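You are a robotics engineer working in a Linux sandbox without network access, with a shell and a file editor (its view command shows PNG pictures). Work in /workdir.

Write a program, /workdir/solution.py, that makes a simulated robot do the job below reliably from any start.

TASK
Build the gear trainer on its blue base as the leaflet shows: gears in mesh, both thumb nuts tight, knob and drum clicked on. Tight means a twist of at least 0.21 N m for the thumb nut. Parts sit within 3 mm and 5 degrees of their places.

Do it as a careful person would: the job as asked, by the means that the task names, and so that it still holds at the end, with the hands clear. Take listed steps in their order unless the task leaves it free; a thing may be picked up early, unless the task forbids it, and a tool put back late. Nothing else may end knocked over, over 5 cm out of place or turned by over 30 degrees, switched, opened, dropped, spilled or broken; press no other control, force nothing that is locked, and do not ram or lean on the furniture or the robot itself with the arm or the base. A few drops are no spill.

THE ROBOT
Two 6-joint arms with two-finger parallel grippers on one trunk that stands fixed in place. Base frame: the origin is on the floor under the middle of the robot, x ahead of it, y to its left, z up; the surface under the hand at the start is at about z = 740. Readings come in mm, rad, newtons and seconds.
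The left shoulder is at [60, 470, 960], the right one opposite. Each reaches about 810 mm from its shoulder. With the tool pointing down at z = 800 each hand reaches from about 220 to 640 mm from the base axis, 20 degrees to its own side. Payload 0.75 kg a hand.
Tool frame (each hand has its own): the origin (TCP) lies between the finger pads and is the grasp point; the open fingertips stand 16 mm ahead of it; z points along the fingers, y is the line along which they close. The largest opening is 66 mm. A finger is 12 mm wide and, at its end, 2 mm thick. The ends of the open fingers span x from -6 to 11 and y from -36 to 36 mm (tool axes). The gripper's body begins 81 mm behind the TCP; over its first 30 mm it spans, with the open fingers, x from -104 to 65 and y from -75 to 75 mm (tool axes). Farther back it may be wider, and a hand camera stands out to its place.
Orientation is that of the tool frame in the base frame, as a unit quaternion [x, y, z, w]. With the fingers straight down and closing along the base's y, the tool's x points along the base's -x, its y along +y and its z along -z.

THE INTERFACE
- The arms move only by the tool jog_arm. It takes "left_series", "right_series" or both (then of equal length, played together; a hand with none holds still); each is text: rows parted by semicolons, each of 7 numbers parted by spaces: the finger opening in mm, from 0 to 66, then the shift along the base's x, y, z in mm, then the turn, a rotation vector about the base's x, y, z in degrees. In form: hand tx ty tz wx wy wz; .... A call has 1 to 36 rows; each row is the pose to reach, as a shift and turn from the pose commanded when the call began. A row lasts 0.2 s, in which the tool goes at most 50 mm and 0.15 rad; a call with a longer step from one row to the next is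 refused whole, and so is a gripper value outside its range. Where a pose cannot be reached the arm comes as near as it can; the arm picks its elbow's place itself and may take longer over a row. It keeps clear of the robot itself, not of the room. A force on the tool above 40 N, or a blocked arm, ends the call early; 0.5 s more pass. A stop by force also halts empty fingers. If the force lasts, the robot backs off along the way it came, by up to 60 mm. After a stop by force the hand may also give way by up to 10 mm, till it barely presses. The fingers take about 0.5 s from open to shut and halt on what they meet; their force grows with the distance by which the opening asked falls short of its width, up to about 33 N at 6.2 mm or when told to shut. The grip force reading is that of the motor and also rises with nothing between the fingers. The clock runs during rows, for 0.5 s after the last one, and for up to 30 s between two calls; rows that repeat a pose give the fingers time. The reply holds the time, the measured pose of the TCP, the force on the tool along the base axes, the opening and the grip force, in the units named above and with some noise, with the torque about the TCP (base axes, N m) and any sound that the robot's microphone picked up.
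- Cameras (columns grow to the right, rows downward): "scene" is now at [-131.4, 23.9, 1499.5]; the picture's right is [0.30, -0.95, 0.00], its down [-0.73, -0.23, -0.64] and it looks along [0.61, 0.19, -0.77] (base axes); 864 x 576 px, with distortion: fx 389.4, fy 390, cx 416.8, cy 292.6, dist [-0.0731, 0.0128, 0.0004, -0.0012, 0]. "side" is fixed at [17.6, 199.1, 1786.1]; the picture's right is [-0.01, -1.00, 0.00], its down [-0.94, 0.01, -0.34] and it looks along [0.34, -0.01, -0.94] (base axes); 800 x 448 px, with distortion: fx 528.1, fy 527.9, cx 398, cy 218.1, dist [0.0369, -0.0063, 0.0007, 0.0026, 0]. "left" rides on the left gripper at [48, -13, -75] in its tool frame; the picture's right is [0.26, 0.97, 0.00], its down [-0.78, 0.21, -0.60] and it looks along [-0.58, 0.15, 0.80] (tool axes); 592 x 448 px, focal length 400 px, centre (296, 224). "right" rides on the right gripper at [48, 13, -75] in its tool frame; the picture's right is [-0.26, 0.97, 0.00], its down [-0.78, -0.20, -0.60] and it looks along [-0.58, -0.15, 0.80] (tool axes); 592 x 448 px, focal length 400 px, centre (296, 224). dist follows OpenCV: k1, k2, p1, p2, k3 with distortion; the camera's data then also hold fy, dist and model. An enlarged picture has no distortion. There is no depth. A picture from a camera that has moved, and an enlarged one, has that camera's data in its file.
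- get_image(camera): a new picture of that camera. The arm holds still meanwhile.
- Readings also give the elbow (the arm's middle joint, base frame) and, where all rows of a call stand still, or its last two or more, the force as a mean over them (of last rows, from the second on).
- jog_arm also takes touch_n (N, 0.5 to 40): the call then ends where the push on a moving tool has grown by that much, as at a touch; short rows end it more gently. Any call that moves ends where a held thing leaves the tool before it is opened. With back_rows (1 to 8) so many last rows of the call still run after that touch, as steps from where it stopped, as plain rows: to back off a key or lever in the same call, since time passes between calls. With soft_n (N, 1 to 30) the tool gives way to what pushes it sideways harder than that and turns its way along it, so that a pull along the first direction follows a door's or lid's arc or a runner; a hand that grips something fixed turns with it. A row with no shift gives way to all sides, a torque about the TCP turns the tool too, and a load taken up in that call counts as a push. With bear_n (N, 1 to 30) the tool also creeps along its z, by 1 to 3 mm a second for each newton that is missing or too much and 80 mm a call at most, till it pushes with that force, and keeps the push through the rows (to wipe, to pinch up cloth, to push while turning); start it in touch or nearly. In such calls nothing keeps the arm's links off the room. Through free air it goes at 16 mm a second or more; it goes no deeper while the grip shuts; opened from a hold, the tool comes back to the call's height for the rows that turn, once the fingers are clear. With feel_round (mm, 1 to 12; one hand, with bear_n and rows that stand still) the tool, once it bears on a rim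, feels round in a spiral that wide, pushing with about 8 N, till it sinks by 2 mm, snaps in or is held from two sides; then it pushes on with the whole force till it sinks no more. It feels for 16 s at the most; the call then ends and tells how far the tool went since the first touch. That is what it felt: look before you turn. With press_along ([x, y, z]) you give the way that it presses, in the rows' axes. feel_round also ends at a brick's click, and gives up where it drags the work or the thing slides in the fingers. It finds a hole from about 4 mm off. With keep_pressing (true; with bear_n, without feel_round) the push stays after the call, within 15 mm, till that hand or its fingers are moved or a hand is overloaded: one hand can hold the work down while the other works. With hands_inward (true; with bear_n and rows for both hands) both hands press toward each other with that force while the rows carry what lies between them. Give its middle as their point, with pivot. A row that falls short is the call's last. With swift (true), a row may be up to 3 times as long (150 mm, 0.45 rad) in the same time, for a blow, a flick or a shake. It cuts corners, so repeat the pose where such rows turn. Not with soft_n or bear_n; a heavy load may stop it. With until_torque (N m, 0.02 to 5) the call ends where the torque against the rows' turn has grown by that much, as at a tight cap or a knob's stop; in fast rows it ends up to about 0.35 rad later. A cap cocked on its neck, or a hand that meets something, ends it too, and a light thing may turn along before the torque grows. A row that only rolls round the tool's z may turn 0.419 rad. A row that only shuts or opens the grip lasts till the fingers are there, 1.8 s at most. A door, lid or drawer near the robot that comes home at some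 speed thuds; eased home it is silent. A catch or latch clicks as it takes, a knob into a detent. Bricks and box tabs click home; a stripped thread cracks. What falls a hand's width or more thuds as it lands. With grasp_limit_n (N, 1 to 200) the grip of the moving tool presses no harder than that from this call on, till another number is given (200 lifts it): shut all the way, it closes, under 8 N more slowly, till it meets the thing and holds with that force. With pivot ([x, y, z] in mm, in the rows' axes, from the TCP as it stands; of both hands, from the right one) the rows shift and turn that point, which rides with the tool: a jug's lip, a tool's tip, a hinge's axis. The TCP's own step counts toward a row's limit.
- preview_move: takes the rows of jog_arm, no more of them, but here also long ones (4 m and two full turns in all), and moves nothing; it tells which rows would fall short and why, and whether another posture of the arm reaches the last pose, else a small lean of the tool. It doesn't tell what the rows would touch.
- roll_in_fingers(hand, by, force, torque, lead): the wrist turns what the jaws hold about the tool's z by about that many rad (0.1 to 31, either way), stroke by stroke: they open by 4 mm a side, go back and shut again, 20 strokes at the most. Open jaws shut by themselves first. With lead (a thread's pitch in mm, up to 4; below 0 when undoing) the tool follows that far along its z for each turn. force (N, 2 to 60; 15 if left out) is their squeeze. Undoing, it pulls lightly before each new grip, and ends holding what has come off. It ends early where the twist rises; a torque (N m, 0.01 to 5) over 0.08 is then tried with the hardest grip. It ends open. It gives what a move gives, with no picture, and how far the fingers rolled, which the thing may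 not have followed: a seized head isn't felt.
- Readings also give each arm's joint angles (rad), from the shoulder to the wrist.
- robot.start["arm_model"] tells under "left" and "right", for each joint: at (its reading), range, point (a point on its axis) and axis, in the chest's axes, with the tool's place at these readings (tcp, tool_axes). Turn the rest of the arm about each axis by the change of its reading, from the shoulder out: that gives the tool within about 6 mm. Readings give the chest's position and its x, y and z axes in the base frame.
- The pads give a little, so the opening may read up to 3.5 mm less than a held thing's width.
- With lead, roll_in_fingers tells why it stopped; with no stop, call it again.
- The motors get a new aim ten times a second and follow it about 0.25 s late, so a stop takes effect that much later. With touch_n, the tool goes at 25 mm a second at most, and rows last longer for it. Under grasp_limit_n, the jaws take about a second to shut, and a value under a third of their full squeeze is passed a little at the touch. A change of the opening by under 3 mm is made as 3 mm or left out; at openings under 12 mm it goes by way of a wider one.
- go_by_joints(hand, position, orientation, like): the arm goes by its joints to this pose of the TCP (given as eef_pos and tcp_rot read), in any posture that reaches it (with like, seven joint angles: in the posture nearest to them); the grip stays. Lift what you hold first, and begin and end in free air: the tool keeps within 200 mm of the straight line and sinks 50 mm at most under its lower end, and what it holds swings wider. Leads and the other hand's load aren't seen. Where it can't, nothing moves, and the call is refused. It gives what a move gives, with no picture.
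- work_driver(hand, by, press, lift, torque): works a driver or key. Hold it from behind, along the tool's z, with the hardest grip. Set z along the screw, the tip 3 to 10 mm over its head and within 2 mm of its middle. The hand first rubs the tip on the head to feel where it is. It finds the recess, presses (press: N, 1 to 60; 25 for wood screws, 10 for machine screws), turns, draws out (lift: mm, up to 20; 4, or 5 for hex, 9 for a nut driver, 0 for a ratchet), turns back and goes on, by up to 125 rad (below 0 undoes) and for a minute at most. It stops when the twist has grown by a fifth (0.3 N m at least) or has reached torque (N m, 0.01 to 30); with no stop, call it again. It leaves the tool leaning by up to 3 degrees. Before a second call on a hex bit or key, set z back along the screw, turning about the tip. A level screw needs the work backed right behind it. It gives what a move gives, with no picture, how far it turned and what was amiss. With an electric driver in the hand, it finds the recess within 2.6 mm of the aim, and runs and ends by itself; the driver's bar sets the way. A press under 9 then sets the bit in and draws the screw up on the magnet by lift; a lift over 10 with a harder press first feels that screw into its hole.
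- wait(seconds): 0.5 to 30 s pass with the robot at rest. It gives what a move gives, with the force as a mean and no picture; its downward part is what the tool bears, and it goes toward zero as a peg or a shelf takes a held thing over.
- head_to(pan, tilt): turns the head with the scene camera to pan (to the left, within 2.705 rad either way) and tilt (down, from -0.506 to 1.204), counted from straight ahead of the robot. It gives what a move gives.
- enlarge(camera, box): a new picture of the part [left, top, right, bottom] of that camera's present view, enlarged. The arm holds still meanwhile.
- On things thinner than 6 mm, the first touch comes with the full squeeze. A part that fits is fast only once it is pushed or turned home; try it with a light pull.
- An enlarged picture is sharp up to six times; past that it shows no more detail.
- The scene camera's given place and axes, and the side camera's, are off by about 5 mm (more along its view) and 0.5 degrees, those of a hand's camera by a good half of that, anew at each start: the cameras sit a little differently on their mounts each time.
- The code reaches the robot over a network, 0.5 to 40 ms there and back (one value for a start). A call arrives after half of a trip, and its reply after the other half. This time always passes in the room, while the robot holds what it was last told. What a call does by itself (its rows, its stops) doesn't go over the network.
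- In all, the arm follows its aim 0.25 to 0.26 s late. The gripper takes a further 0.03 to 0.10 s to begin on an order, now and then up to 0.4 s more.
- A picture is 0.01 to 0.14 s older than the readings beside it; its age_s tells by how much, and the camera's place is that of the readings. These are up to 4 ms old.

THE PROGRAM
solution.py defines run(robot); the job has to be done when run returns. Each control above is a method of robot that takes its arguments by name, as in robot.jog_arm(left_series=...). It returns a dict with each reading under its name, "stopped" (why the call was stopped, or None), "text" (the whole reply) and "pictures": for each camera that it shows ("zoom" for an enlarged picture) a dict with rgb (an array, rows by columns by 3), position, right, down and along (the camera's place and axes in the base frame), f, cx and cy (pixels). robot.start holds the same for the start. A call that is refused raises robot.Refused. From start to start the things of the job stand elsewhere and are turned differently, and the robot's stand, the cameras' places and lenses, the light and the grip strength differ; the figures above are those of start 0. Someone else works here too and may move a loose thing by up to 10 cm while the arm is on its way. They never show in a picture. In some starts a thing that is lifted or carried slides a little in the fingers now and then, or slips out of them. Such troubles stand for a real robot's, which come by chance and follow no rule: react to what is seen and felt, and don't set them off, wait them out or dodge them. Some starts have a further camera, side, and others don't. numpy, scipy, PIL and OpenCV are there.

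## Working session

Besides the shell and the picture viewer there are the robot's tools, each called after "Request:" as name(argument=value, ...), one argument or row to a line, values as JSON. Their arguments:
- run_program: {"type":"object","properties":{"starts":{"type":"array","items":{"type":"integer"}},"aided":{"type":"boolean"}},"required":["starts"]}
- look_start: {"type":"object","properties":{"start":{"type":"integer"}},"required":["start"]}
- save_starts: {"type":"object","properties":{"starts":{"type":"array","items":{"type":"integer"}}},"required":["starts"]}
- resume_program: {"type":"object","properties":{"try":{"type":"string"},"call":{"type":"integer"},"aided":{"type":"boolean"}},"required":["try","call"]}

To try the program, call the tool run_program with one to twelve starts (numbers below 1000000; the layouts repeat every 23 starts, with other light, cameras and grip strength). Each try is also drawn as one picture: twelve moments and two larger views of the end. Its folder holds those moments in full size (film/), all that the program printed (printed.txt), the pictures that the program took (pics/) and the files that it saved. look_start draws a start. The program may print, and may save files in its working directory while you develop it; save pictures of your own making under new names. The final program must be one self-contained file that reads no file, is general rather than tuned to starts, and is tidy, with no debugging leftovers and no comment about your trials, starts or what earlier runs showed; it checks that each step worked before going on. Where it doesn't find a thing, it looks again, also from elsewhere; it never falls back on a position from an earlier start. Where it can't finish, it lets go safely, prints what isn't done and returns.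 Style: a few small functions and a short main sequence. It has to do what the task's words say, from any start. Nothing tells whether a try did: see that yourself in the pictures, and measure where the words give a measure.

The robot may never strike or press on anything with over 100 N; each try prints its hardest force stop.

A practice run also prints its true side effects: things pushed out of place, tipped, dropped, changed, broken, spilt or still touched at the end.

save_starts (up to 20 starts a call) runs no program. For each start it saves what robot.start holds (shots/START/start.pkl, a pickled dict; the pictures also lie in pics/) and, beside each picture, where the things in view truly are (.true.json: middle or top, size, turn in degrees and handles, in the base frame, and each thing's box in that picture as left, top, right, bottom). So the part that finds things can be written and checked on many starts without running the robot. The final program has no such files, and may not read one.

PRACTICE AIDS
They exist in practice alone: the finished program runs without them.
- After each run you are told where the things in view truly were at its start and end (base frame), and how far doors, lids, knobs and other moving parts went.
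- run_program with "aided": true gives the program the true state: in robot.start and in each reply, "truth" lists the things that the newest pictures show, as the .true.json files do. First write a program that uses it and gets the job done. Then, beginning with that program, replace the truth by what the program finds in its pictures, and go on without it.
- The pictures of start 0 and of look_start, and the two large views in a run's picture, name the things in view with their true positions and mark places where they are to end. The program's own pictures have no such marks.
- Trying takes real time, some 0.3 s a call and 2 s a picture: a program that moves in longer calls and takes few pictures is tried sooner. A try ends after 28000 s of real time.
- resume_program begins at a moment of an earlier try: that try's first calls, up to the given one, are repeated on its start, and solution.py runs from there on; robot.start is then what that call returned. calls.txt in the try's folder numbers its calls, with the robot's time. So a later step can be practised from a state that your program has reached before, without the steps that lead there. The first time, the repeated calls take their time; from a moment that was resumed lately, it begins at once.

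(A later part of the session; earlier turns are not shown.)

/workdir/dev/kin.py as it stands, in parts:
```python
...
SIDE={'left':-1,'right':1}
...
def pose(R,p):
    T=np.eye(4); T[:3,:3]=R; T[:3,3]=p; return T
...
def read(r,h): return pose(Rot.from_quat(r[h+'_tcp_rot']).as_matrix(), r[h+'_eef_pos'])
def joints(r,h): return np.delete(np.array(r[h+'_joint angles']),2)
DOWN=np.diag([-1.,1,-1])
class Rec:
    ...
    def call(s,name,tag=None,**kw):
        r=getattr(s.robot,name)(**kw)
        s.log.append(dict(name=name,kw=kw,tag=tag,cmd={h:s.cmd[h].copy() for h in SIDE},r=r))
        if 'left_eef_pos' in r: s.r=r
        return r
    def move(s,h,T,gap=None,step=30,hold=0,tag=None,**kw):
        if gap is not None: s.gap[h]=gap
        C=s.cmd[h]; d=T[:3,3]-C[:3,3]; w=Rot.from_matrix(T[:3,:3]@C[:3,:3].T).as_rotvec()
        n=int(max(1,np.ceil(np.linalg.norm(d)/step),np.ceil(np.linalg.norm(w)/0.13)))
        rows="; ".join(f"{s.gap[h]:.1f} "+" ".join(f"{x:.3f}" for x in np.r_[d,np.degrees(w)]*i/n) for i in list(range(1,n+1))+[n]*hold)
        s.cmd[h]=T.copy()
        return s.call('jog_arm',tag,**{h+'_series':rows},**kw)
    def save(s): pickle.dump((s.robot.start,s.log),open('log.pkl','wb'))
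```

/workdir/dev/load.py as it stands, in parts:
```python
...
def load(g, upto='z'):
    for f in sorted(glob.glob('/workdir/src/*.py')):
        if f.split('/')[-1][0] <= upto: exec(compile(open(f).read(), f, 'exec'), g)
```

```bash
cd /workdir; python - <<'E'
import sys,pickle,glob,numpy as np
sys.path.insert(0,'dev'); from kin import *
np.set_printoptions(linewidth=200,suppress=True,precision=1)
st,log=pickle.load(open('runs/011_start2/log.pkl','rb'))
for l in log:
    if l['tag']:
        h='left'; r=l['r']; T=read(r,h); C=l['cmd'][h]; q=joints(r,h)
        if l['tag'][0]=='wait' and l['tag'][2]==0: q0=q; T0=T; C0=C; print()
        print(l['tag'],'cmd',C[:3,3]-C0[:3,3],'pos',T[:3,3]-T0[:3,3],'rot',Rot.from_matrix(T[:3,:3]@T0[:3,:3].T).as_rotvec()*1e3,'q',(q-q0)*1e3,'fk',fk(h,q)[:3,3]-T[:3,3], r['left_contact_force'])
E
```

```text
('wait', 480, 0) cmd [0. 0. 0.] pos [0. 0. 0.] rot [0. 0. 0.] q [0. 0. 0. 0. 0. 0.] fk [-0.1 -0.1 -0.3] [-7.2, 7.0, -1.3]
('wait', 480, 1) cmd [0. 0. 0.] pos [ 0.1 -0.1  0.1] rot [0. 0. 0.] q [ 0.  0. -1.  0.  2.  0.] fk [-0.2  0.1 -0.1] [-6.1, 8.1, -1.3]
('wait', 480, 2) cmd [0. 0. 0.] pos [ 0.2 -0.2  0.1] rot [0. 0. 0.] q [ 0.  0. -1.  0.  2.  0.] fk [-0.3  0.2 -0.1] [-5.9, 7.2, -0.7]
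('wait', 480, 3) cmd [0. 0. 0.] pos [ 0.5 -0.5  0. ] rot [0. 0. 0.] q [ 0.  2. -3.  0.  2.  0.] fk [-0.3  0.1 -0.4] [-4.7, 6.1, -0.7]
('same', 480, 0) cmd [0. 0. 0.] pos [ 0.5 -0.5  0. ] rot [0. 0. 0.] q [ 0.  2. -3.  0.  2.  0.] fk [-0.3  0.1 -0.4] [-3.0, 5.8, -0.1]
('same', 480, 1) cmd [0. 0. 0.] pos [ 0.5 -0.5  0. ] rot [0. 0. 0.] q [ 0.  2. -3.  0.  2.  0.] fk [-0.3  0.1 -0.4] [-4.0, 5.9, -0.1]
('same', 480, 2) cmd [0. 0. 0.] pos [ 0.6 -0.5  0. ] rot [0. 0. 0.] q [ 0.  2. -5.  0.  2.  0.] fk [-0.1 -0.4  0.1] [-3.5, 4.9, -0.5]
('down2', 480, 0) cmd [ 0.  0. -2.] pos [ 0.6 -0.5 -0.1] rot [0. 0. 0.] q [ 0.  2. -5.  0.  2.  0.] fk [-0.1 -0.4  0.2] [-1.1, 2.0, 3.1]
('down2', 480, 1) cmd [ 0.  0. -4.] pos [ 1.  -1.5 -0.2] rot [-4.5 -4.5  0. ] q [ 0.  2. -3.  0. -3.  0.] fk [-0.2  0.3 -0.2] [0.0, -0.7, 3.6]
('down2', 480, 2) cmd [ 0.  0. -6.] pos [ 1.4 -1.6 -1.4] rot [-4.5 -4.5  0. ] q [ 0.  5. -3.  0. -5.  0.] fk [-0.5  0.2 -0.5] [0.3, -0.4, 3.6]
('down2', 480, 3) cmd [ 0.  0. -8.] pos [ 1.7 -2.  -3.6] rot [-6.3 -3.6  0. ] q [  0.   9.  -1.   0. -12.   0.] fk [-0.5  0.2 -0.8] [1.4, -1.3, 4.6]
('down2', 480, 4) cmd [  0.   0. -10.] pos [ 1.7 -2.  -5.9] rot [-6.3 -3.6 -2.7] q [  0.  10.   4.   0. -19.  -2.] fk [-0.5  0.3 -0.4] [0.9, -1.1, 3.7]
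('down2', 480, 5) cmd [  0.   0. -12.] pos [ 1.5 -1.5 -7.4] rot [-6.3 -3.6 -2.7] q [  0.  10.   7.   0. -24.  -2.] fk [-0.3 -0.3  0.3] [0.3, -0.5, 2.5]
('down2', 480, 6) cmd [  0.   0. -14.] pos [  1.1  -1.1 -10. ] rot [-4.5 -4.5 -2.7] q [  0.  12.  14.   0. -31.  -2.] fk [-0.4 -0.1 -0.1] [0.9, -1.4, 4.3]
('down2', 480, 7) cmd [  0.   0. -16.] pos [  1.2  -0.9 -12.2] rot [-4.5 -4.5 -2.7] q [  0.  16.  16.   0. -35.  -2.] fk [-0.5 -0.2 -0.4] [0.7, -0.8, 4.6]
('down.5', 480, 0) cmd [  0.    0.  -16.5] pos [  1.3  -1.  -12.5] rot [-3.6 -2.7 -1.8] q [  0.  16.  16.   0. -37.  -2.] fk [-0.4 -0.4 -0.1] [1.0, -1.0, 2.9]
('down.5', 480, 1) cmd [  0.   0. -17.] pos [  1.4  -1.2 -12.8] rot [-4.5 -4.5 -1.8] q [  0.  17.  16.   0. -38.  -2.] fk [-0.4 -0.3 -0.3] [0.4, -1.4, 3.5]
('down.5', 480, 2) cmd [  0.    0.  -17.5] pos [  1.4  -1.1 -13. ] rot [-4.5 -4.5 -1.8] q [  0.  17.  18.   0. -38.  -2.] fk [-0.7  0.1 -0.6] [1.4, -1.0, 4.4]
('down.5', 480, 3) cmd [  0.   0. -18.] pos [  1.2  -1.2 -13.7] rot [-4.5 -4.5 -1.8] q [  0.  17.  18.   0. -40.  -2.] fk [-0.3 -0.2  0.1] [-0.7, -1.1, 3.4]
('down.5', 480, 4) cmd [  0.    0.  -18.5] pos [  1.2  -1.1 -14.2] rot [-4.5 -4.5 -1.8] q [  0.  19.  18.   0. -40.  -2.] fk [-0.4 -0.2 -0.4] [0.2, -0.9, 4.1]
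('down.5', 480, 5) cmd [  0.   0. -19.] pos [  1.4  -1.3 -14.6] rot [-4.5 -4.5 -1.8] q [  0.  19.  18.   0. -42.  -2.] fk [-0.3 -0.3  0. ] [0.4, -0.7, 4.2]
('down.5', 480, 6) cmd [  0.    0.  -19.5] pos [  1.5  -1.3 -15.1] rot [-4.5 -4.5 -1.8] q [  0.  21.  18.   0. -44.  -2.] fk [-0.3 -0.5 -0.4] [1.5, -0.9, 3.5]
('down.5', 480, 7) cmd [  0.   0. -20.] pos [  1.8  -1.3 -15.5] rot [-4.5 -4.5 -1.8] q [  0.  21.  19.   0. -44.  -2.] fk [-0.8 -0.2 -0.3] [-0.3, -0.7, 3.6]
('down.5', 480, 8) cmd [  0.    0.  -20.5] pos [  1.7  -1.1 -16.8] rot [-5.4 -6.3 -1.8] q [  0.  21.  23.   0. -49.  -2.] fk [-0.8 -0.3 -0.1] [0.8, -1.7, 3.5]
('down.5', 480, 9) cmd [  0.   0. -21.] pos [  1.4  -1.1 -17.3] rot [-2.7 -5.4 -2.7] q [  0.  23.  23.  -1. -49.  -2.] fk [-0.4 -0.  -0.6] [-0.6, 0.1, 3.2]
('down.5', 480, 10) cmd [  0.    0.  -21.5] pos [  1.5  -1.3 -17.6] rot [-5.4 -6.3 -1.8] q [  0.  23.  23.  -1. -51.  -2.] fk [-0.3 -0.2 -0.3] [0.0, -0.7, 5.0]
('down.5', 480, 11) cmd [  0.   0. -22.] pos [  1.5  -1.2 -17.7] rot [-2.7 -5.4 -2.7] q [  0.  23.  23.  -1. -52.  -2.] fk [-0.2 -0.4 -0.2] [0.1, -0.8, 4.3]
('tan.5', 480, 0) cmd [  0.4   0.3 -22. ] pos [  1.5  -1.2 -17.9] rot [-2.7 -5.4 -2.7] q [  0.  23.  25.  -1. -52.  -2.] fk [-0.5  0.1 -0.6] [-1.6, 1.0, 2.6]
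('tan.5', 480, 1) cmd [  0.8   0.6 -22. ] pos [  1.5  -1.2 -18. ] rot [-2.7 -5.4 -2.7] q [ -2.  23.  25.  -1. -52.  -2.] fk [ 0.2  0.6 -0.5] [-1.0, 1.0, 2.2]
('tan.5', 480, 2) cmd [  1.2   0.9 -22. ] pos [  1.6  -0.7 -19. ] rot [-1.8 -3.6 -1.8] q [ -2.  24.  25.  -1. -52.  -4.] fk [0.1 0.2 0.1] [-2.2, 3.1, 2.6]
('tan.5', 480, 3) cmd [  1.6   1.2 -22. ] pos [  2.1  -0.2 -19.1] rot [-1.8 -3.6 -4.5] q [ -4.  24.  25.  -1. -52.  -5.] fk [0.3 0.3 0.2] [1.1, 0.1, 2.1]
('tan.5', 480, 4) cmd [  2.    1.5 -22. ] pos [  2.5   0.  -19. ] rot [-1.8 -3.6 -4.5] q [ -4.  24.  25.  -1. -52.  -5.] fk [-0.1  0.1  0.1] [-2.1, 2.8, 1.7]
('tan.5', 480, 5) cmd [  2.4   1.8 -22. ] pos [  2.5   0.1 -19.1] rot [-1.8 -3.6 -1.8] q [ -4.  24.  25.  -1. -52.  -5.] fk [-0.1 -0.   0.2] [-2.4, 2.5, 1.6]
('tan.5', 480, 6) cmd [  2.8   2.1 -22. ] pos [  3.7   1.1 -19. ] rot [-1.8 -3.6 -4.5] q [ -7.  24.  25.  -1. -52. -11.] fk [-0.1 -0.2  0.1] [-1.5, 1.6, 1.6]
('tan.5', 480, 7) cmd [  3.2   2.4 -22. ] pos [  3.8   1.1 -19.1] rot [-1.8 -3.6 -4.5] q [ -7.  26.  25.  -1. -52. -11.] fk [-0.3 -0.  -0.8] [-0.4, 2.0, 2.0]
('tan.5', 480, 8) cmd [  3.6   2.7 -22. ] pos [  4.2   1.6 -19.5] rot [-1.8 -3.6 -4.5] q [ -9.  26.  25.  -1. -52. -12.] fk [ 0.1  0.  -0.4] [1.4, -2.8, 3.1]
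('tan.5', 480, 9) cmd [  4.   3. -22.] pos [  4.2   1.7 -19.6] rot [-0.9 -1.8 -4.5] q [ -9.  26.  25.  -1. -52. -12.] fk [ 0.1 -0.1 -0.3] [1.7, -3.1, 2.6]
('tan.5', 480, 10) cmd [  4.4   3.3 -22. ] pos [  4.9   2.2 -19.8] rot [-0.9 -1.8 -4.5] q [-11.  26.  26.  -1. -52. -14.] fk [-0.1  0.3 -0.4] [1.1, -2.5, 2.5]
('tan.5', 480, 11) cmd [  4.8   3.6 -22. ] pos [  4.8   2.3 -20. ] rot [-0.9 -1.8 -4.5] q [-11.  26.  26.  -1. -52. -14.] fk [ 0.   0.2 -0.2] [2.1, -2.6, 3.2]

('wait', 620, 0) cmd [0. 0. 0.] pos [0. 0. 0.] rot [0. 0. 0.] q [0. 0. 0. 0. 0. 0.] fk [-0.1 -0.1 -0.3] [-8.0, 10.1, 0.0]
('wait', 620, 1) cmd [0. 0. 0.] pos [ 0.  -0.1  0.1] rot [0. 0. 0.] q [0. 0. 0. 0. 0. 0.] fk [-0.1 -0.  -0.4] [-7.3, 10.1, 1.2]
('wait', 620, 2) cmd [0. 0. 0.] pos [ 0.1 -0.3  0.1] rot [-2.6 -0.9 -0.2] q [0. 0. 0. 0. 0. 0.] fk [-0.2  0.2 -0.4] [-5.8, 9.1, 1.0]
('wait', 620, 3) cmd [0. 0. 0.] pos [ 0.4 -0.6 -0.1] rot [-3.5 -2.6  0. ] q [ 0.  2. -4.  0. -2.  0.] fk [ 0.2 -0.5  0.2] [-4.5, 6.0, 1.3]
('same', 620, 0) cmd [0. 0. 0.] pos [ 0.4 -0.7 -0.1] rot [-3.5 -2.6  0. ] q [ 0.  2. -4.  0. -2.  0.] fk [ 0.2 -0.4  0.2] [-4.8, 6.5, 0.6]
('same', 620, 1) cmd [0. 0. 0.] pos [ 0.4 -0.8 -0.1] rot [-3.5 -2.6  0. ] q [ 0.  2. -4.  0. -2.  0.] fk [ 0.2 -0.3  0.2] [-5.2, 6.2, 1.9]
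('same', 620, 2) cmd [0. 0. 0.] pos [ 0.4 -0.8 -0.2] rot [-3.5 -2.6  0. ] q [ 0.  2. -4.  0. -2.  0.] fk [ 0.2 -0.3  0.3] [-4.7, 5.1, 0.6]
('down2', 620, 0) cmd [ 0.  0. -2.] pos [ 0.5 -1.  -0.1] rot [-3.5 -2.6  0. ] q [ 0.  3. -4.  0. -2.  0.] fk [ 0.1 -0.1 -0.4] [-4.4, 6.6, 1.1]
('down2', 620, 1) cmd [ 0.  0. -4.] pos [ 1.4 -2.4  0. ] rot [-10.7  -8.2  -0.9] q [  0.   3.  -4.   0. -11.   0.] fk [0.2 0.  0.2] [1.3, -1.2, 3.0]
('down2', 620, 2) cmd [ 0.  0. -6.] pos [ 1.6 -2.4 -1.9] rot [-10.7  -8.2  -0.9] q [  0.   5.   0.   0. -16.   0.] fk [-0.2  0.2 -0.2] [0.5, -0.7, 3.7]
('down2', 620, 3) cmd [ 0.  0. -8.] pos [ 1.4 -2.5 -4.5] rot [-7.2 -5.6 -0.9] q [  0.  10.   0.   0. -19.   0.] fk [ 0.2  0.1 -0.5] [-1.3, 0.8, 3.9]
('down2', 620, 4) cmd [  0.   0. -10.] pos [ 2.  -3.  -5.6] rot [-10.7  -8.2  -0.9] q [  0.  12.   0.   0. -23.   0.] fk [-0.   0.1 -0.3] [1.7, -1.2, 4.6]
('down2', 620, 5) cmd [  0.   0. -12.] pos [ 2.  -3.1 -7.4] rot [-10.7  -8.2  -0.9] q [  0.  14.   3.   0. -30.   0.] fk [ 0.2 -0.1 -0.3] [0.4, -1.2, 4.3]
('down2', 620, 6) cmd [  0.   0. -14.] pos [  2.2  -3.1 -10.4] rot [-7.2 -5.6 -0.9] q [  0.  19.   5.   0. -31.   0.] fk [-0.4  0.4 -1. ] [-0.9, 1.4, 4.0]
('down2', 620, 7) cmd [  0.   0. -16.] pos [  2.6  -3.5 -10.9] rot [-10.7  -8.2  -0.9] q [  0.  19.   5.   0. -37.   0.] fk [-0.1 -0.1 -0. ] [1.0, -0.5, 4.6]
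('down.5', 620, 0) cmd [  0.    0.  -16.5] pos [  1.9  -3.2 -12.8] rot [-9.8 -6.5 -1. ] q [  0.  21.  10.   0. -40.   0.] fk [ 0.   0.3 -1. ] [1.3, -1.3, 4.3]
('down.5', 620, 1) cmd [  0.   0. -17.] pos [  1.9  -2.8 -13.9] rot [-7.2 -5.6 -0.9] q [  0.  23.  10.   0. -40.   0.] fk [-0.1  0.1 -1.1] [-1.4, 2.0, 3.5]
('down.5', 620, 2) cmd [  0.    0.  -17.5] pos [  2.1  -3.1 -13.9] rot [-10.7  -8.2  -0.9] q [  0.  23.  10.   0. -44.   0.] fk [ 0.2 -0.2 -0.8] [-0.5, -1.2, 4.1]
('down.5', 620, 3) cmd [  0.   0. -18.] pos [  2.1  -3.1 -14.1] rot [-9.8 -6.5 -1. ] q [  0.  23.  10.   0. -44.   0.] fk [ 0.2 -0.2 -0.6] [-0.3, -0.1, 3.2]
('down.5', 620, 4) cmd [  0.    0.  -18.5] pos [  2.1  -3.  -14.4] rot [-9.8 -6.5 -1. ] q [  0.  23.  10.   0. -44.   0.] fk [ 0.2 -0.3 -0.3] [-0.6, -0.5, 3.0]
('down.5', 620, 5) cmd [  0.   0. -19.] pos [  1.7  -2.2 -16.8] rot [-7.2 -5.6 -0.9] q [  0.  23.  17.   0. -49.   0.] fk [ 0.1 -0.4 -0.1] [2.1, -3.8, 3.2]
('down.5', 620, 6) cmd [  0.    0.  -19.5] pos [  1.2  -2.2 -17.4] rot [-7.  -5.2  0. ] q [  0.  23.  19.   0. -49.   0.] fk [ 0.2 -0.  -0.2] [-1.8, 2.0, 2.5]
('down.5', 620, 7) cmd [  0.   0. -20.] pos [  1.2  -2.2 -17.6] rot [-7.  -5.2  0. ] q [  0.  23.  19.   0. -49.   0.] fk [ 0.2 -0.  -0. ] [-2.8, 4.0, 1.5]
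('down.5', 620, 8) cmd [  0.    0.  -20.5] pos [  1.3  -2.3 -17.9] rot [-7.  -5.2  0. ] q [  0.  24.  19.   0. -51.   0.] fk [ 0.3 -0.1 -0.2] [-2.2, 3.1, 2.8]
('down.5', 620, 9) cmd [  0.   0. -21.] pos [  1.3  -2.2 -19.6] rot [-4.4 -4.4  0.2] q [  0.  26.  19.   2. -51.   0.] fk [-0.  -0.3  0.3] [-7.4, 9.0, 0.9]
('down.5', 620, 10) cmd [  0.    0.  -21.5] pos [  1.3  -2.2 -19.6] rot [-4.4 -4.4  0.2] q [  0.  26.  19.   2. -51.   0.] fk [-0.  -0.3  0.3] [-5.2, 6.7, 1.5]
('down.5', 620, 11) cmd [  0.   0. -22.] pos [  1.4  -2.2 -19.7] rot [-4.4 -4.4  0.2] q [  0.  26.  19.   2. -51.   0.] fk [-0.1 -0.3  0.4] [-6.0, 6.1, 2.4]
('tan.5', 620, 0) cmd [  0.4   0.3 -22. ] pos [  1.4  -2.2 -19.8] rot [-5.3 -1.7 -0.4] q [  0.  26.  19.   2. -51.   0.] fk [-0.1 -0.3  0.5] [-5.6, 5.8, 0.8]
('tan.5', 620, 1) cmd [  0.8   0.6 -22. ] pos [  1.7  -2.6 -19.7] rot [-7.  -5.2  0. ] q [  0.  28.  19.   2. -52.  -2.] fk [-0.4  0.1 -0.8] [1.0, -0.5, 3.2]
('tan.5', 620, 2) cmd [  1.2   0.9 -22. ] pos [  1.7  -2.5 -19.9] rot [-7.  -5.2  0. ] q [  0.  28.  19.   2. -54.  -2.] fk [-0.2 -0.3 -0.4] [-0.8, -0.4, 3.8]
('tan.5', 620, 3) cmd [  1.6   1.2 -22. ] pos [  2.1  -2.1 -20.1] rot [-6.8 -5.8 -2.6] q [ -2.  28.  21.   2. -54.  -4.] fk [ 0.1  0.4 -1. ] [1.7, -4.6, 2.8]
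('tan.5', 620, 4) cmd [  2.    1.5 -22. ] pos [  2.1  -2.  -20.3] rot [-6.  -4.  -2.8] q [ -2.  28.  21.   2. -56.  -4.] fk [ 0.3  0.1 -0.6] [1.0, -3.5, 2.3]
('tan.5', 620, 5) cmd [  2.4   1.8 -22. ] pos [  3.   -1.2 -20.3] rot [-6.  -4.  -2.8] q [ -4.  28.  21.   2. -56.  -5.] fk [ 0.4 -0.  -0.6] [-1.8, 1.3, 2.8]
('tan.5', 620, 6) cmd [  2.8   2.1 -22. ] pos [  3.   -1.2 -20.4] rot [-6.  -4.  -2.8] q [ -4.  28.  21.   2. -56.  -5.] fk [ 0.4 -0.  -0.5] [-3.9, 4.1, 1.5]
('tan.5', 620, 7) cmd [  3.2   2.4 -22. ] pos [  4.   -0.4 -20.5] rot [-6.  -4.  -2.8] q [ -5.  28.  21.   4. -56.  -9.] fk [-0.4 -0.6 -0.4] [-2.0, 1.1, 1.5]
('tan.5', 620, 8) cmd [  3.6   2.7 -22. ] pos [  4.   -0.4 -20.7] rot [-6.  -4.  -2.8] q [ -5.  28.  21.   4. -56.  -9.] fk [-0.4 -0.6 -0.2] [-1.5, 1.7, 1.8]
('tan.5', 620, 9) cmd [  4.   3. -22.] pos [  4.9   0.  -20.9] rot [-6.  -4.  -2.8] q [ -9.  28.  21.   6. -56. -12.] fk [0.5 0.3 0. ] [-0.1, 1.7, 1.6]
('tan.5', 620, 10) cmd [  4.4   3.3 -22. ] pos [  5.9   1.1 -21.1] rot [-6.  -4.  -2.8] q [-11.  28.  21.   7. -56. -14.] fk [ 0.3 -0.2  0.2] [-0.3, 1.4, 2.3]
('tan.5', 620, 11) cmd [  4.8   3.6 -22. ] pos [  5.9   1.1 -21.3] rot [-6.  -4.  -2.8] q [-11.  28.  21.   7. -56. -14.] fk [ 0.3 -0.2  0.4] [-1.0, 1.3, 2.3]
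```

```bash
cd /workdir; python - <<'E'
import sys,pickle,glob,numpy as np
st,log=pickle.load(open('runs/009_start5/log.pkl','rb'))
n=0
for l in log:
    if l['name']=='get_image':
        p=list(l['r']['pictures'].values())[0]; print({k:v for k,v in p.items() if k!='rgb'}); print(l['r']['text']); n+=1
        if n>2: break
print(log[0]['r']['text'])
print({k:v for k,v in st.items() if k not in('pictures','text','arm_model')})
for l in log:
    if l['name']=='enlarge': print(l['kw'],l['tag'])
E
cat shots/0/pics/000_scene.true.json | head -40
```

```text
{'position': array([-129.8,   11.1, 1497.6]), 'right': array([ 0.1418, -0.9899,  0.    ]), 'down': array([-0.7726, -0.1106, -0.6252]), 'along': array([ 0.6189,  0.0886, -0.7805]), 'f': 491.8, 'cx': 416.8, 'cy': 292.6, 'fy': 492.6, 'dist': array([-0.0731,  0.0128,  0.0004, -0.0012,  0.    ]), 'model': 'radial', 'age_s': 0.037}
taken
{'position': array([351.9,  80.6, 981.5]), 'right': array([-0.3247,  0.9399, -0.1063]), 'down': array([0.7082, 0.3161, 0.6313]), 'along': array([ 0.6269,  0.1297, -0.7682]), 'f': 400.0, 'cx': 296.0, 'cy': 224.0, 'age_s': 0.035}
taken
{'position': array([326.7,  83.4, 945.5]), 'right': array([-0.0993,  0.9262, -0.3637]), 'down': array([0.6922, 0.3269, 0.6435]), 'along': array([ 0.7149, -0.1877, -0.6736]), 'f': 400.0, 'cx': 296.0, 'cy': 224.0, 'age_s': 0.033}
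taken
time: 3.6
left_eef_pos: [321.4, 147.2, 1025.1]
left_tcp_rot: [0.001, 1.0, 0.006, -0.004]
left_contact_force: [-0.9, 0.3, -0.1]
left_ft_torque: [0.11, 0.03, 0.03]
left_finger_gap: 65.9
left_gripper_force: 0.1
left_joint angles: [0.89, 0.202, 0.0, 1.424, 0.0, 1.529, 0.888]
left_elbow: [135.1, 377.9, 1242.1]
right_eef_pos: [297.6, -519.1, 1006.1]
right_tcp_rot: [-0.002, 1.0, 0.008, -0.003]
right_contact_force: [7.4, -1.7, 3.6]
right_ft_torque: [0.0, 0.25, 0.04]
right_finger_gap: 65.9
right_gripper_force: 0.1
right_joint angles: [-0.215, -0.361, 0.0, 2.119, 0.014, 1.393, -0.222]
right_elbow: [11.0, -459.0, 1261.8]
right joints allow a turn about the tool's z of: [3.142, -2.793]
chest position: [0.1, -0.0, 960.0]
chest axes: [[1.0, 0.0, 0.0], [0.0, 1.0, 0.0], [0.0, 0.0, 1.0]]
head pan, tilt: [0.141, 0.895]
{'stopped': None, 'time': 0.0, 'left_eef_pos': [321.4, 147.3, 1025.1], 'left_tcp_rot': [0.001, 1.0, 0.006, -0.004], 'left_contact_force': [-0.2, 0.5, 0.2], 'left_ft_torque': [0.05, 0.02, 0.02], 'left_finger_gap': 65.9, 'left_gripper_force': 0.0, 'left_joint angles': [0.89, 0.202, 0.0, 1.424, 0.0, 1.529, 0.888], 'left_elbow': [135.1, 377.9, 1242.1], 'right_eef_pos': [344.2, -76.0, 1027.9], 'right_tcp_rot': [-0.002, 1.0, -0.007, -0.005], 'right_contact_force': [-0.6, -0.4, -0.4], 'right_ft_torque': [0.04, -0.05, -0.02], 'right_finger_gap': 65.9, 'right_gripper_force': 0.0, 'right_joint angles': [0.946, 0.476, 0.0, 0.998, 0.002, 1.684, 0.941], 'right_elbow': [172.2, -315.0, 1199.0], 'chest position': [0.1, -0.0, 960.0], 'chest axes': [[1.0, 0.0, 0.0], [0.0, 1.0, 0.0], [0.0, 0.0, 1.0]], 'head pan, tilt': [0.141, 0.895]}
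{'camera': 'scene', 'box': [377, 219, 557, 339]} [4.91824567e+02 2.99034000e-01 7.56000000e+02]
{'camera': 'scene', 'box': [242, 84, 692, 384]} wide
{'camera': 'left', 'box': [148, 20, 444, 244]} zoom
{'camera': 'left', 'box': [148, 20, 444, 244]} zoom
{'camera': 'left', 'box': [148, 20, 444, 244]} zoom
{'camera': 'left', 'box': [148, 20, 444, 244]} zoom
{'camera': 'left', 'box': [148, 20, 444, 244]} zoom
{'camera': 'right', 'box': [148, 20, 444, 244]} zoom
{'camera': 'right', 'box': [148, 20, 444, 244]} zoom
{'camera': 'right', 'box': [148, 20, 444, 244]} zoom
{'camera': 'right', 'box': [148, 20, 444, 244]} zoom
{'camera': 'right', 'box': [148, 20, 444, 244]} zoom
{"time_s": 0.0, "things": [{"name": "brass bush", "centre": [346.0, 116.0, 748.0], "size": [26.0, 26.0, 17.0], "yaw": -64.0, "tilt": 0, "foot_top_z": [740.0, 757.0], "box": [437, 334, 449, 346]}, {"name": "brass bush", "centre": [357.0, 585.0, 748.0], "size": [26.0, 26.0, 17.0], "yaw": 105.0, "tilt": 0, "foot_top_z": [740.0, 757.0], "box": [261, 285, 272, 295]}, {"name": "brass bush", "centre": [256.0, 364.0, 748.0], "size": [26.0, 26.0, 17.0], "yaw": -83.0, "tilt": 0, "foot_top_z": [740.0, 757.0], "box": [321, 338, 333, 350]}, {"name": "brass bush", "centre": [583.0, 382.0, 748.0], "size": [26.0, 26.0, 17.0], "yaw": 131.0, "tilt": 0, "foot_top_z": [740.0, 757.0], "box": [368, 243, 378, 253]}, {"name": "brass bush", "centre": [362.0, 168.0, 748.0], "size": [26.0, 26.0, 17.0], "yaw": 103.0, "tilt": 0, "foot_top_z": [740.0, 757.0], "box": [418, 323, 429, 334]}, {"name": "brass bush", "centre": [713.0, 482.0, 748.0], "size": [26.0, 26.0, 17.0], "yaw": -30.0, "tilt": 0, "foot_top_z": [740.0, 757.0], "box": [354, 208, 362, 217]}, {"name": "red gear shaft", "centre": [290.0, 456.0, 782.0], "size": [41.0, 41.0, 85.0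], "yaw": -151.0, "tilt": 0, "foot_top_z": [740.0, 825.0], "box": [288, 302, 307, 328]}, {"name": "white gear shaft", "centre": [336.0, 300.0, 776.0], "size": [65.0, 65.0, 72.0], "yaw": 109.0, "tilt": 0, "foot_top_z": [740.0, 812.0], "box": [352, 306, 380, 333]}, {"name": "green gear shaft", "centre": [473.0, 373.0, 782.0], "size": [65.0, 65.0, 85.0], "yaw": -105.0, "tilt": 0, "foot_top_z": [740.0, 825.0], "box": [346, 254, 372, 281]}, {"name": "bearing bridge", "centre": [578.0, 159.0, 745.0], "size": [240.0, 36.0, 10.0], "yaw": -98.0, "tilt": 0, "foot_top_z": [740.0, 750.0], "box": [407, 249, 496, 287]}, {"name": "spacer pillar", "centre": [484.0, -102.0, 762.0], "size": [20.0, 20.0, 43.0], "yaw": -17.0, "tilt": 0, "foot_top_z": [740.0, 783.0], "box": [540, 305, 553, 322]}, {"name": "spacer pillar", "centre": [424.0, -59.0, 762.0], "size": [20.0, 20.0, 43.0], "yaw": 155.0, "tilt": 0, "foot_top_z": [740.0, 783.0], "box": [519, 319, 532, 338]}, {"name": "thumb nut", "centre": [285.0, -9.0, 747.0], "size": [28.0, 28.0, 14.0], "yaw": -87.0, "tilt": 0, "foot_top_z": [740.0, 754.0], "box": [485, 371, 499, 384]}, {"name": "thumb nut", "centre": [575.0, -24.0, 747.0], "size": [28.0, 28.0, 14.0], "yaw": -147.0, "tilt": 0, "foot_top_z": [740.0, 754.0], "box": [515, 277, 524, 287]}, {"name": "hand knob", "centre": [300.0, -184.0, 748.0], "size": [42.0, 42.0, 17.0], "yaw": 111.0, "tilt": 0, "foot_top_z": [740.0, 757.0], "box": [565, 383, 586, 404]}, {"name": "output drum", "centre": [431.0, -128.0, 748.0], "size": [32.0, 32.0, 17.0], "yaw": 168.0, "tilt": 0, "foot_top_z": [740.0, 757.0], "box": [547, 329, 562, 345]}]}
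```

```bash
cd /workdir
cat > solution.py <<'E'
import sys; sys.path.insert(0,'/workdir/dev')
from kin import *
import cv2
def px(p,P):
    s=(np.array(P,float)-p['position'])@np.array([p['right'],p['down'],p['along']]).T
    u=s[...,:2]/s[...,2:]; r2=(u**2).sum(-1,keepdims=True)
    return u*(1+p['dist'][0]*r2+p['dist'][1]*r2**2)*p['f']+[p['cx'],p['cy']]
def zoom(b,p,c,half,tag):
    P=[(c[0]+i*half[0],c[1]+j*half[1],z) for i in(-1,1) for j in(-1,1) for z in (740,740+half[2])]
    u=px(p,P); lo=np.clip(u.min(0),0,(864,576)); hi=np.clip(u.max(0),0,(864,576))
    b.call('enlarge',tag,camera='scene',box=[int(x) for x in (*lo,*hi)])
def run(robot):
    b=Rec(robot)
    for h in SIDE: b.cmd[h][:3,:3]=DOWN
    b.move('right',pose(DOWN,[300,-520,1000]))
    b.move('left',pose(DOWN,[300,520,1000]))
    p=b.call('get_image','scene',camera='scene')['pictures']['scene']
    a=p['rgb'].astype(float); R,G,B=a.transpose(2,0,1)
    m=cv2.morphologyEx(((B>1.35*R)&(B>G)&(B>50)&(R<90)).astype(np.uint8),cv2.MORPH_OPEN,np.ones((5,5),np.uint8))
    n,_,s,c=cv2.connectedComponentsWithStats(m); best=None
    for i in np.argsort(-s[:,4])[1:]:
        d=np.r_[(c[i]-[p['cx'],p['cy']])/p['f'],1]@np.array([p['right'],p['down'],p['along']]); P=p['position']+d*(756-p['position'][2])/d[2]
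        if abs(P[1])<330 and P[0]>350: best=P; break
    zoom(b,p,best,(70,170,90),('base',best))
    for x in (340,610):
        for y in (-310,0,310): zoom(b,p,(x,best[1]+y),(140,165,70),'tile')
    zoom(b,p,(best[0]+280,best[1]+20),(110,330,300),'leaflet')
    b.save()
E
```

```text
(no output)
```

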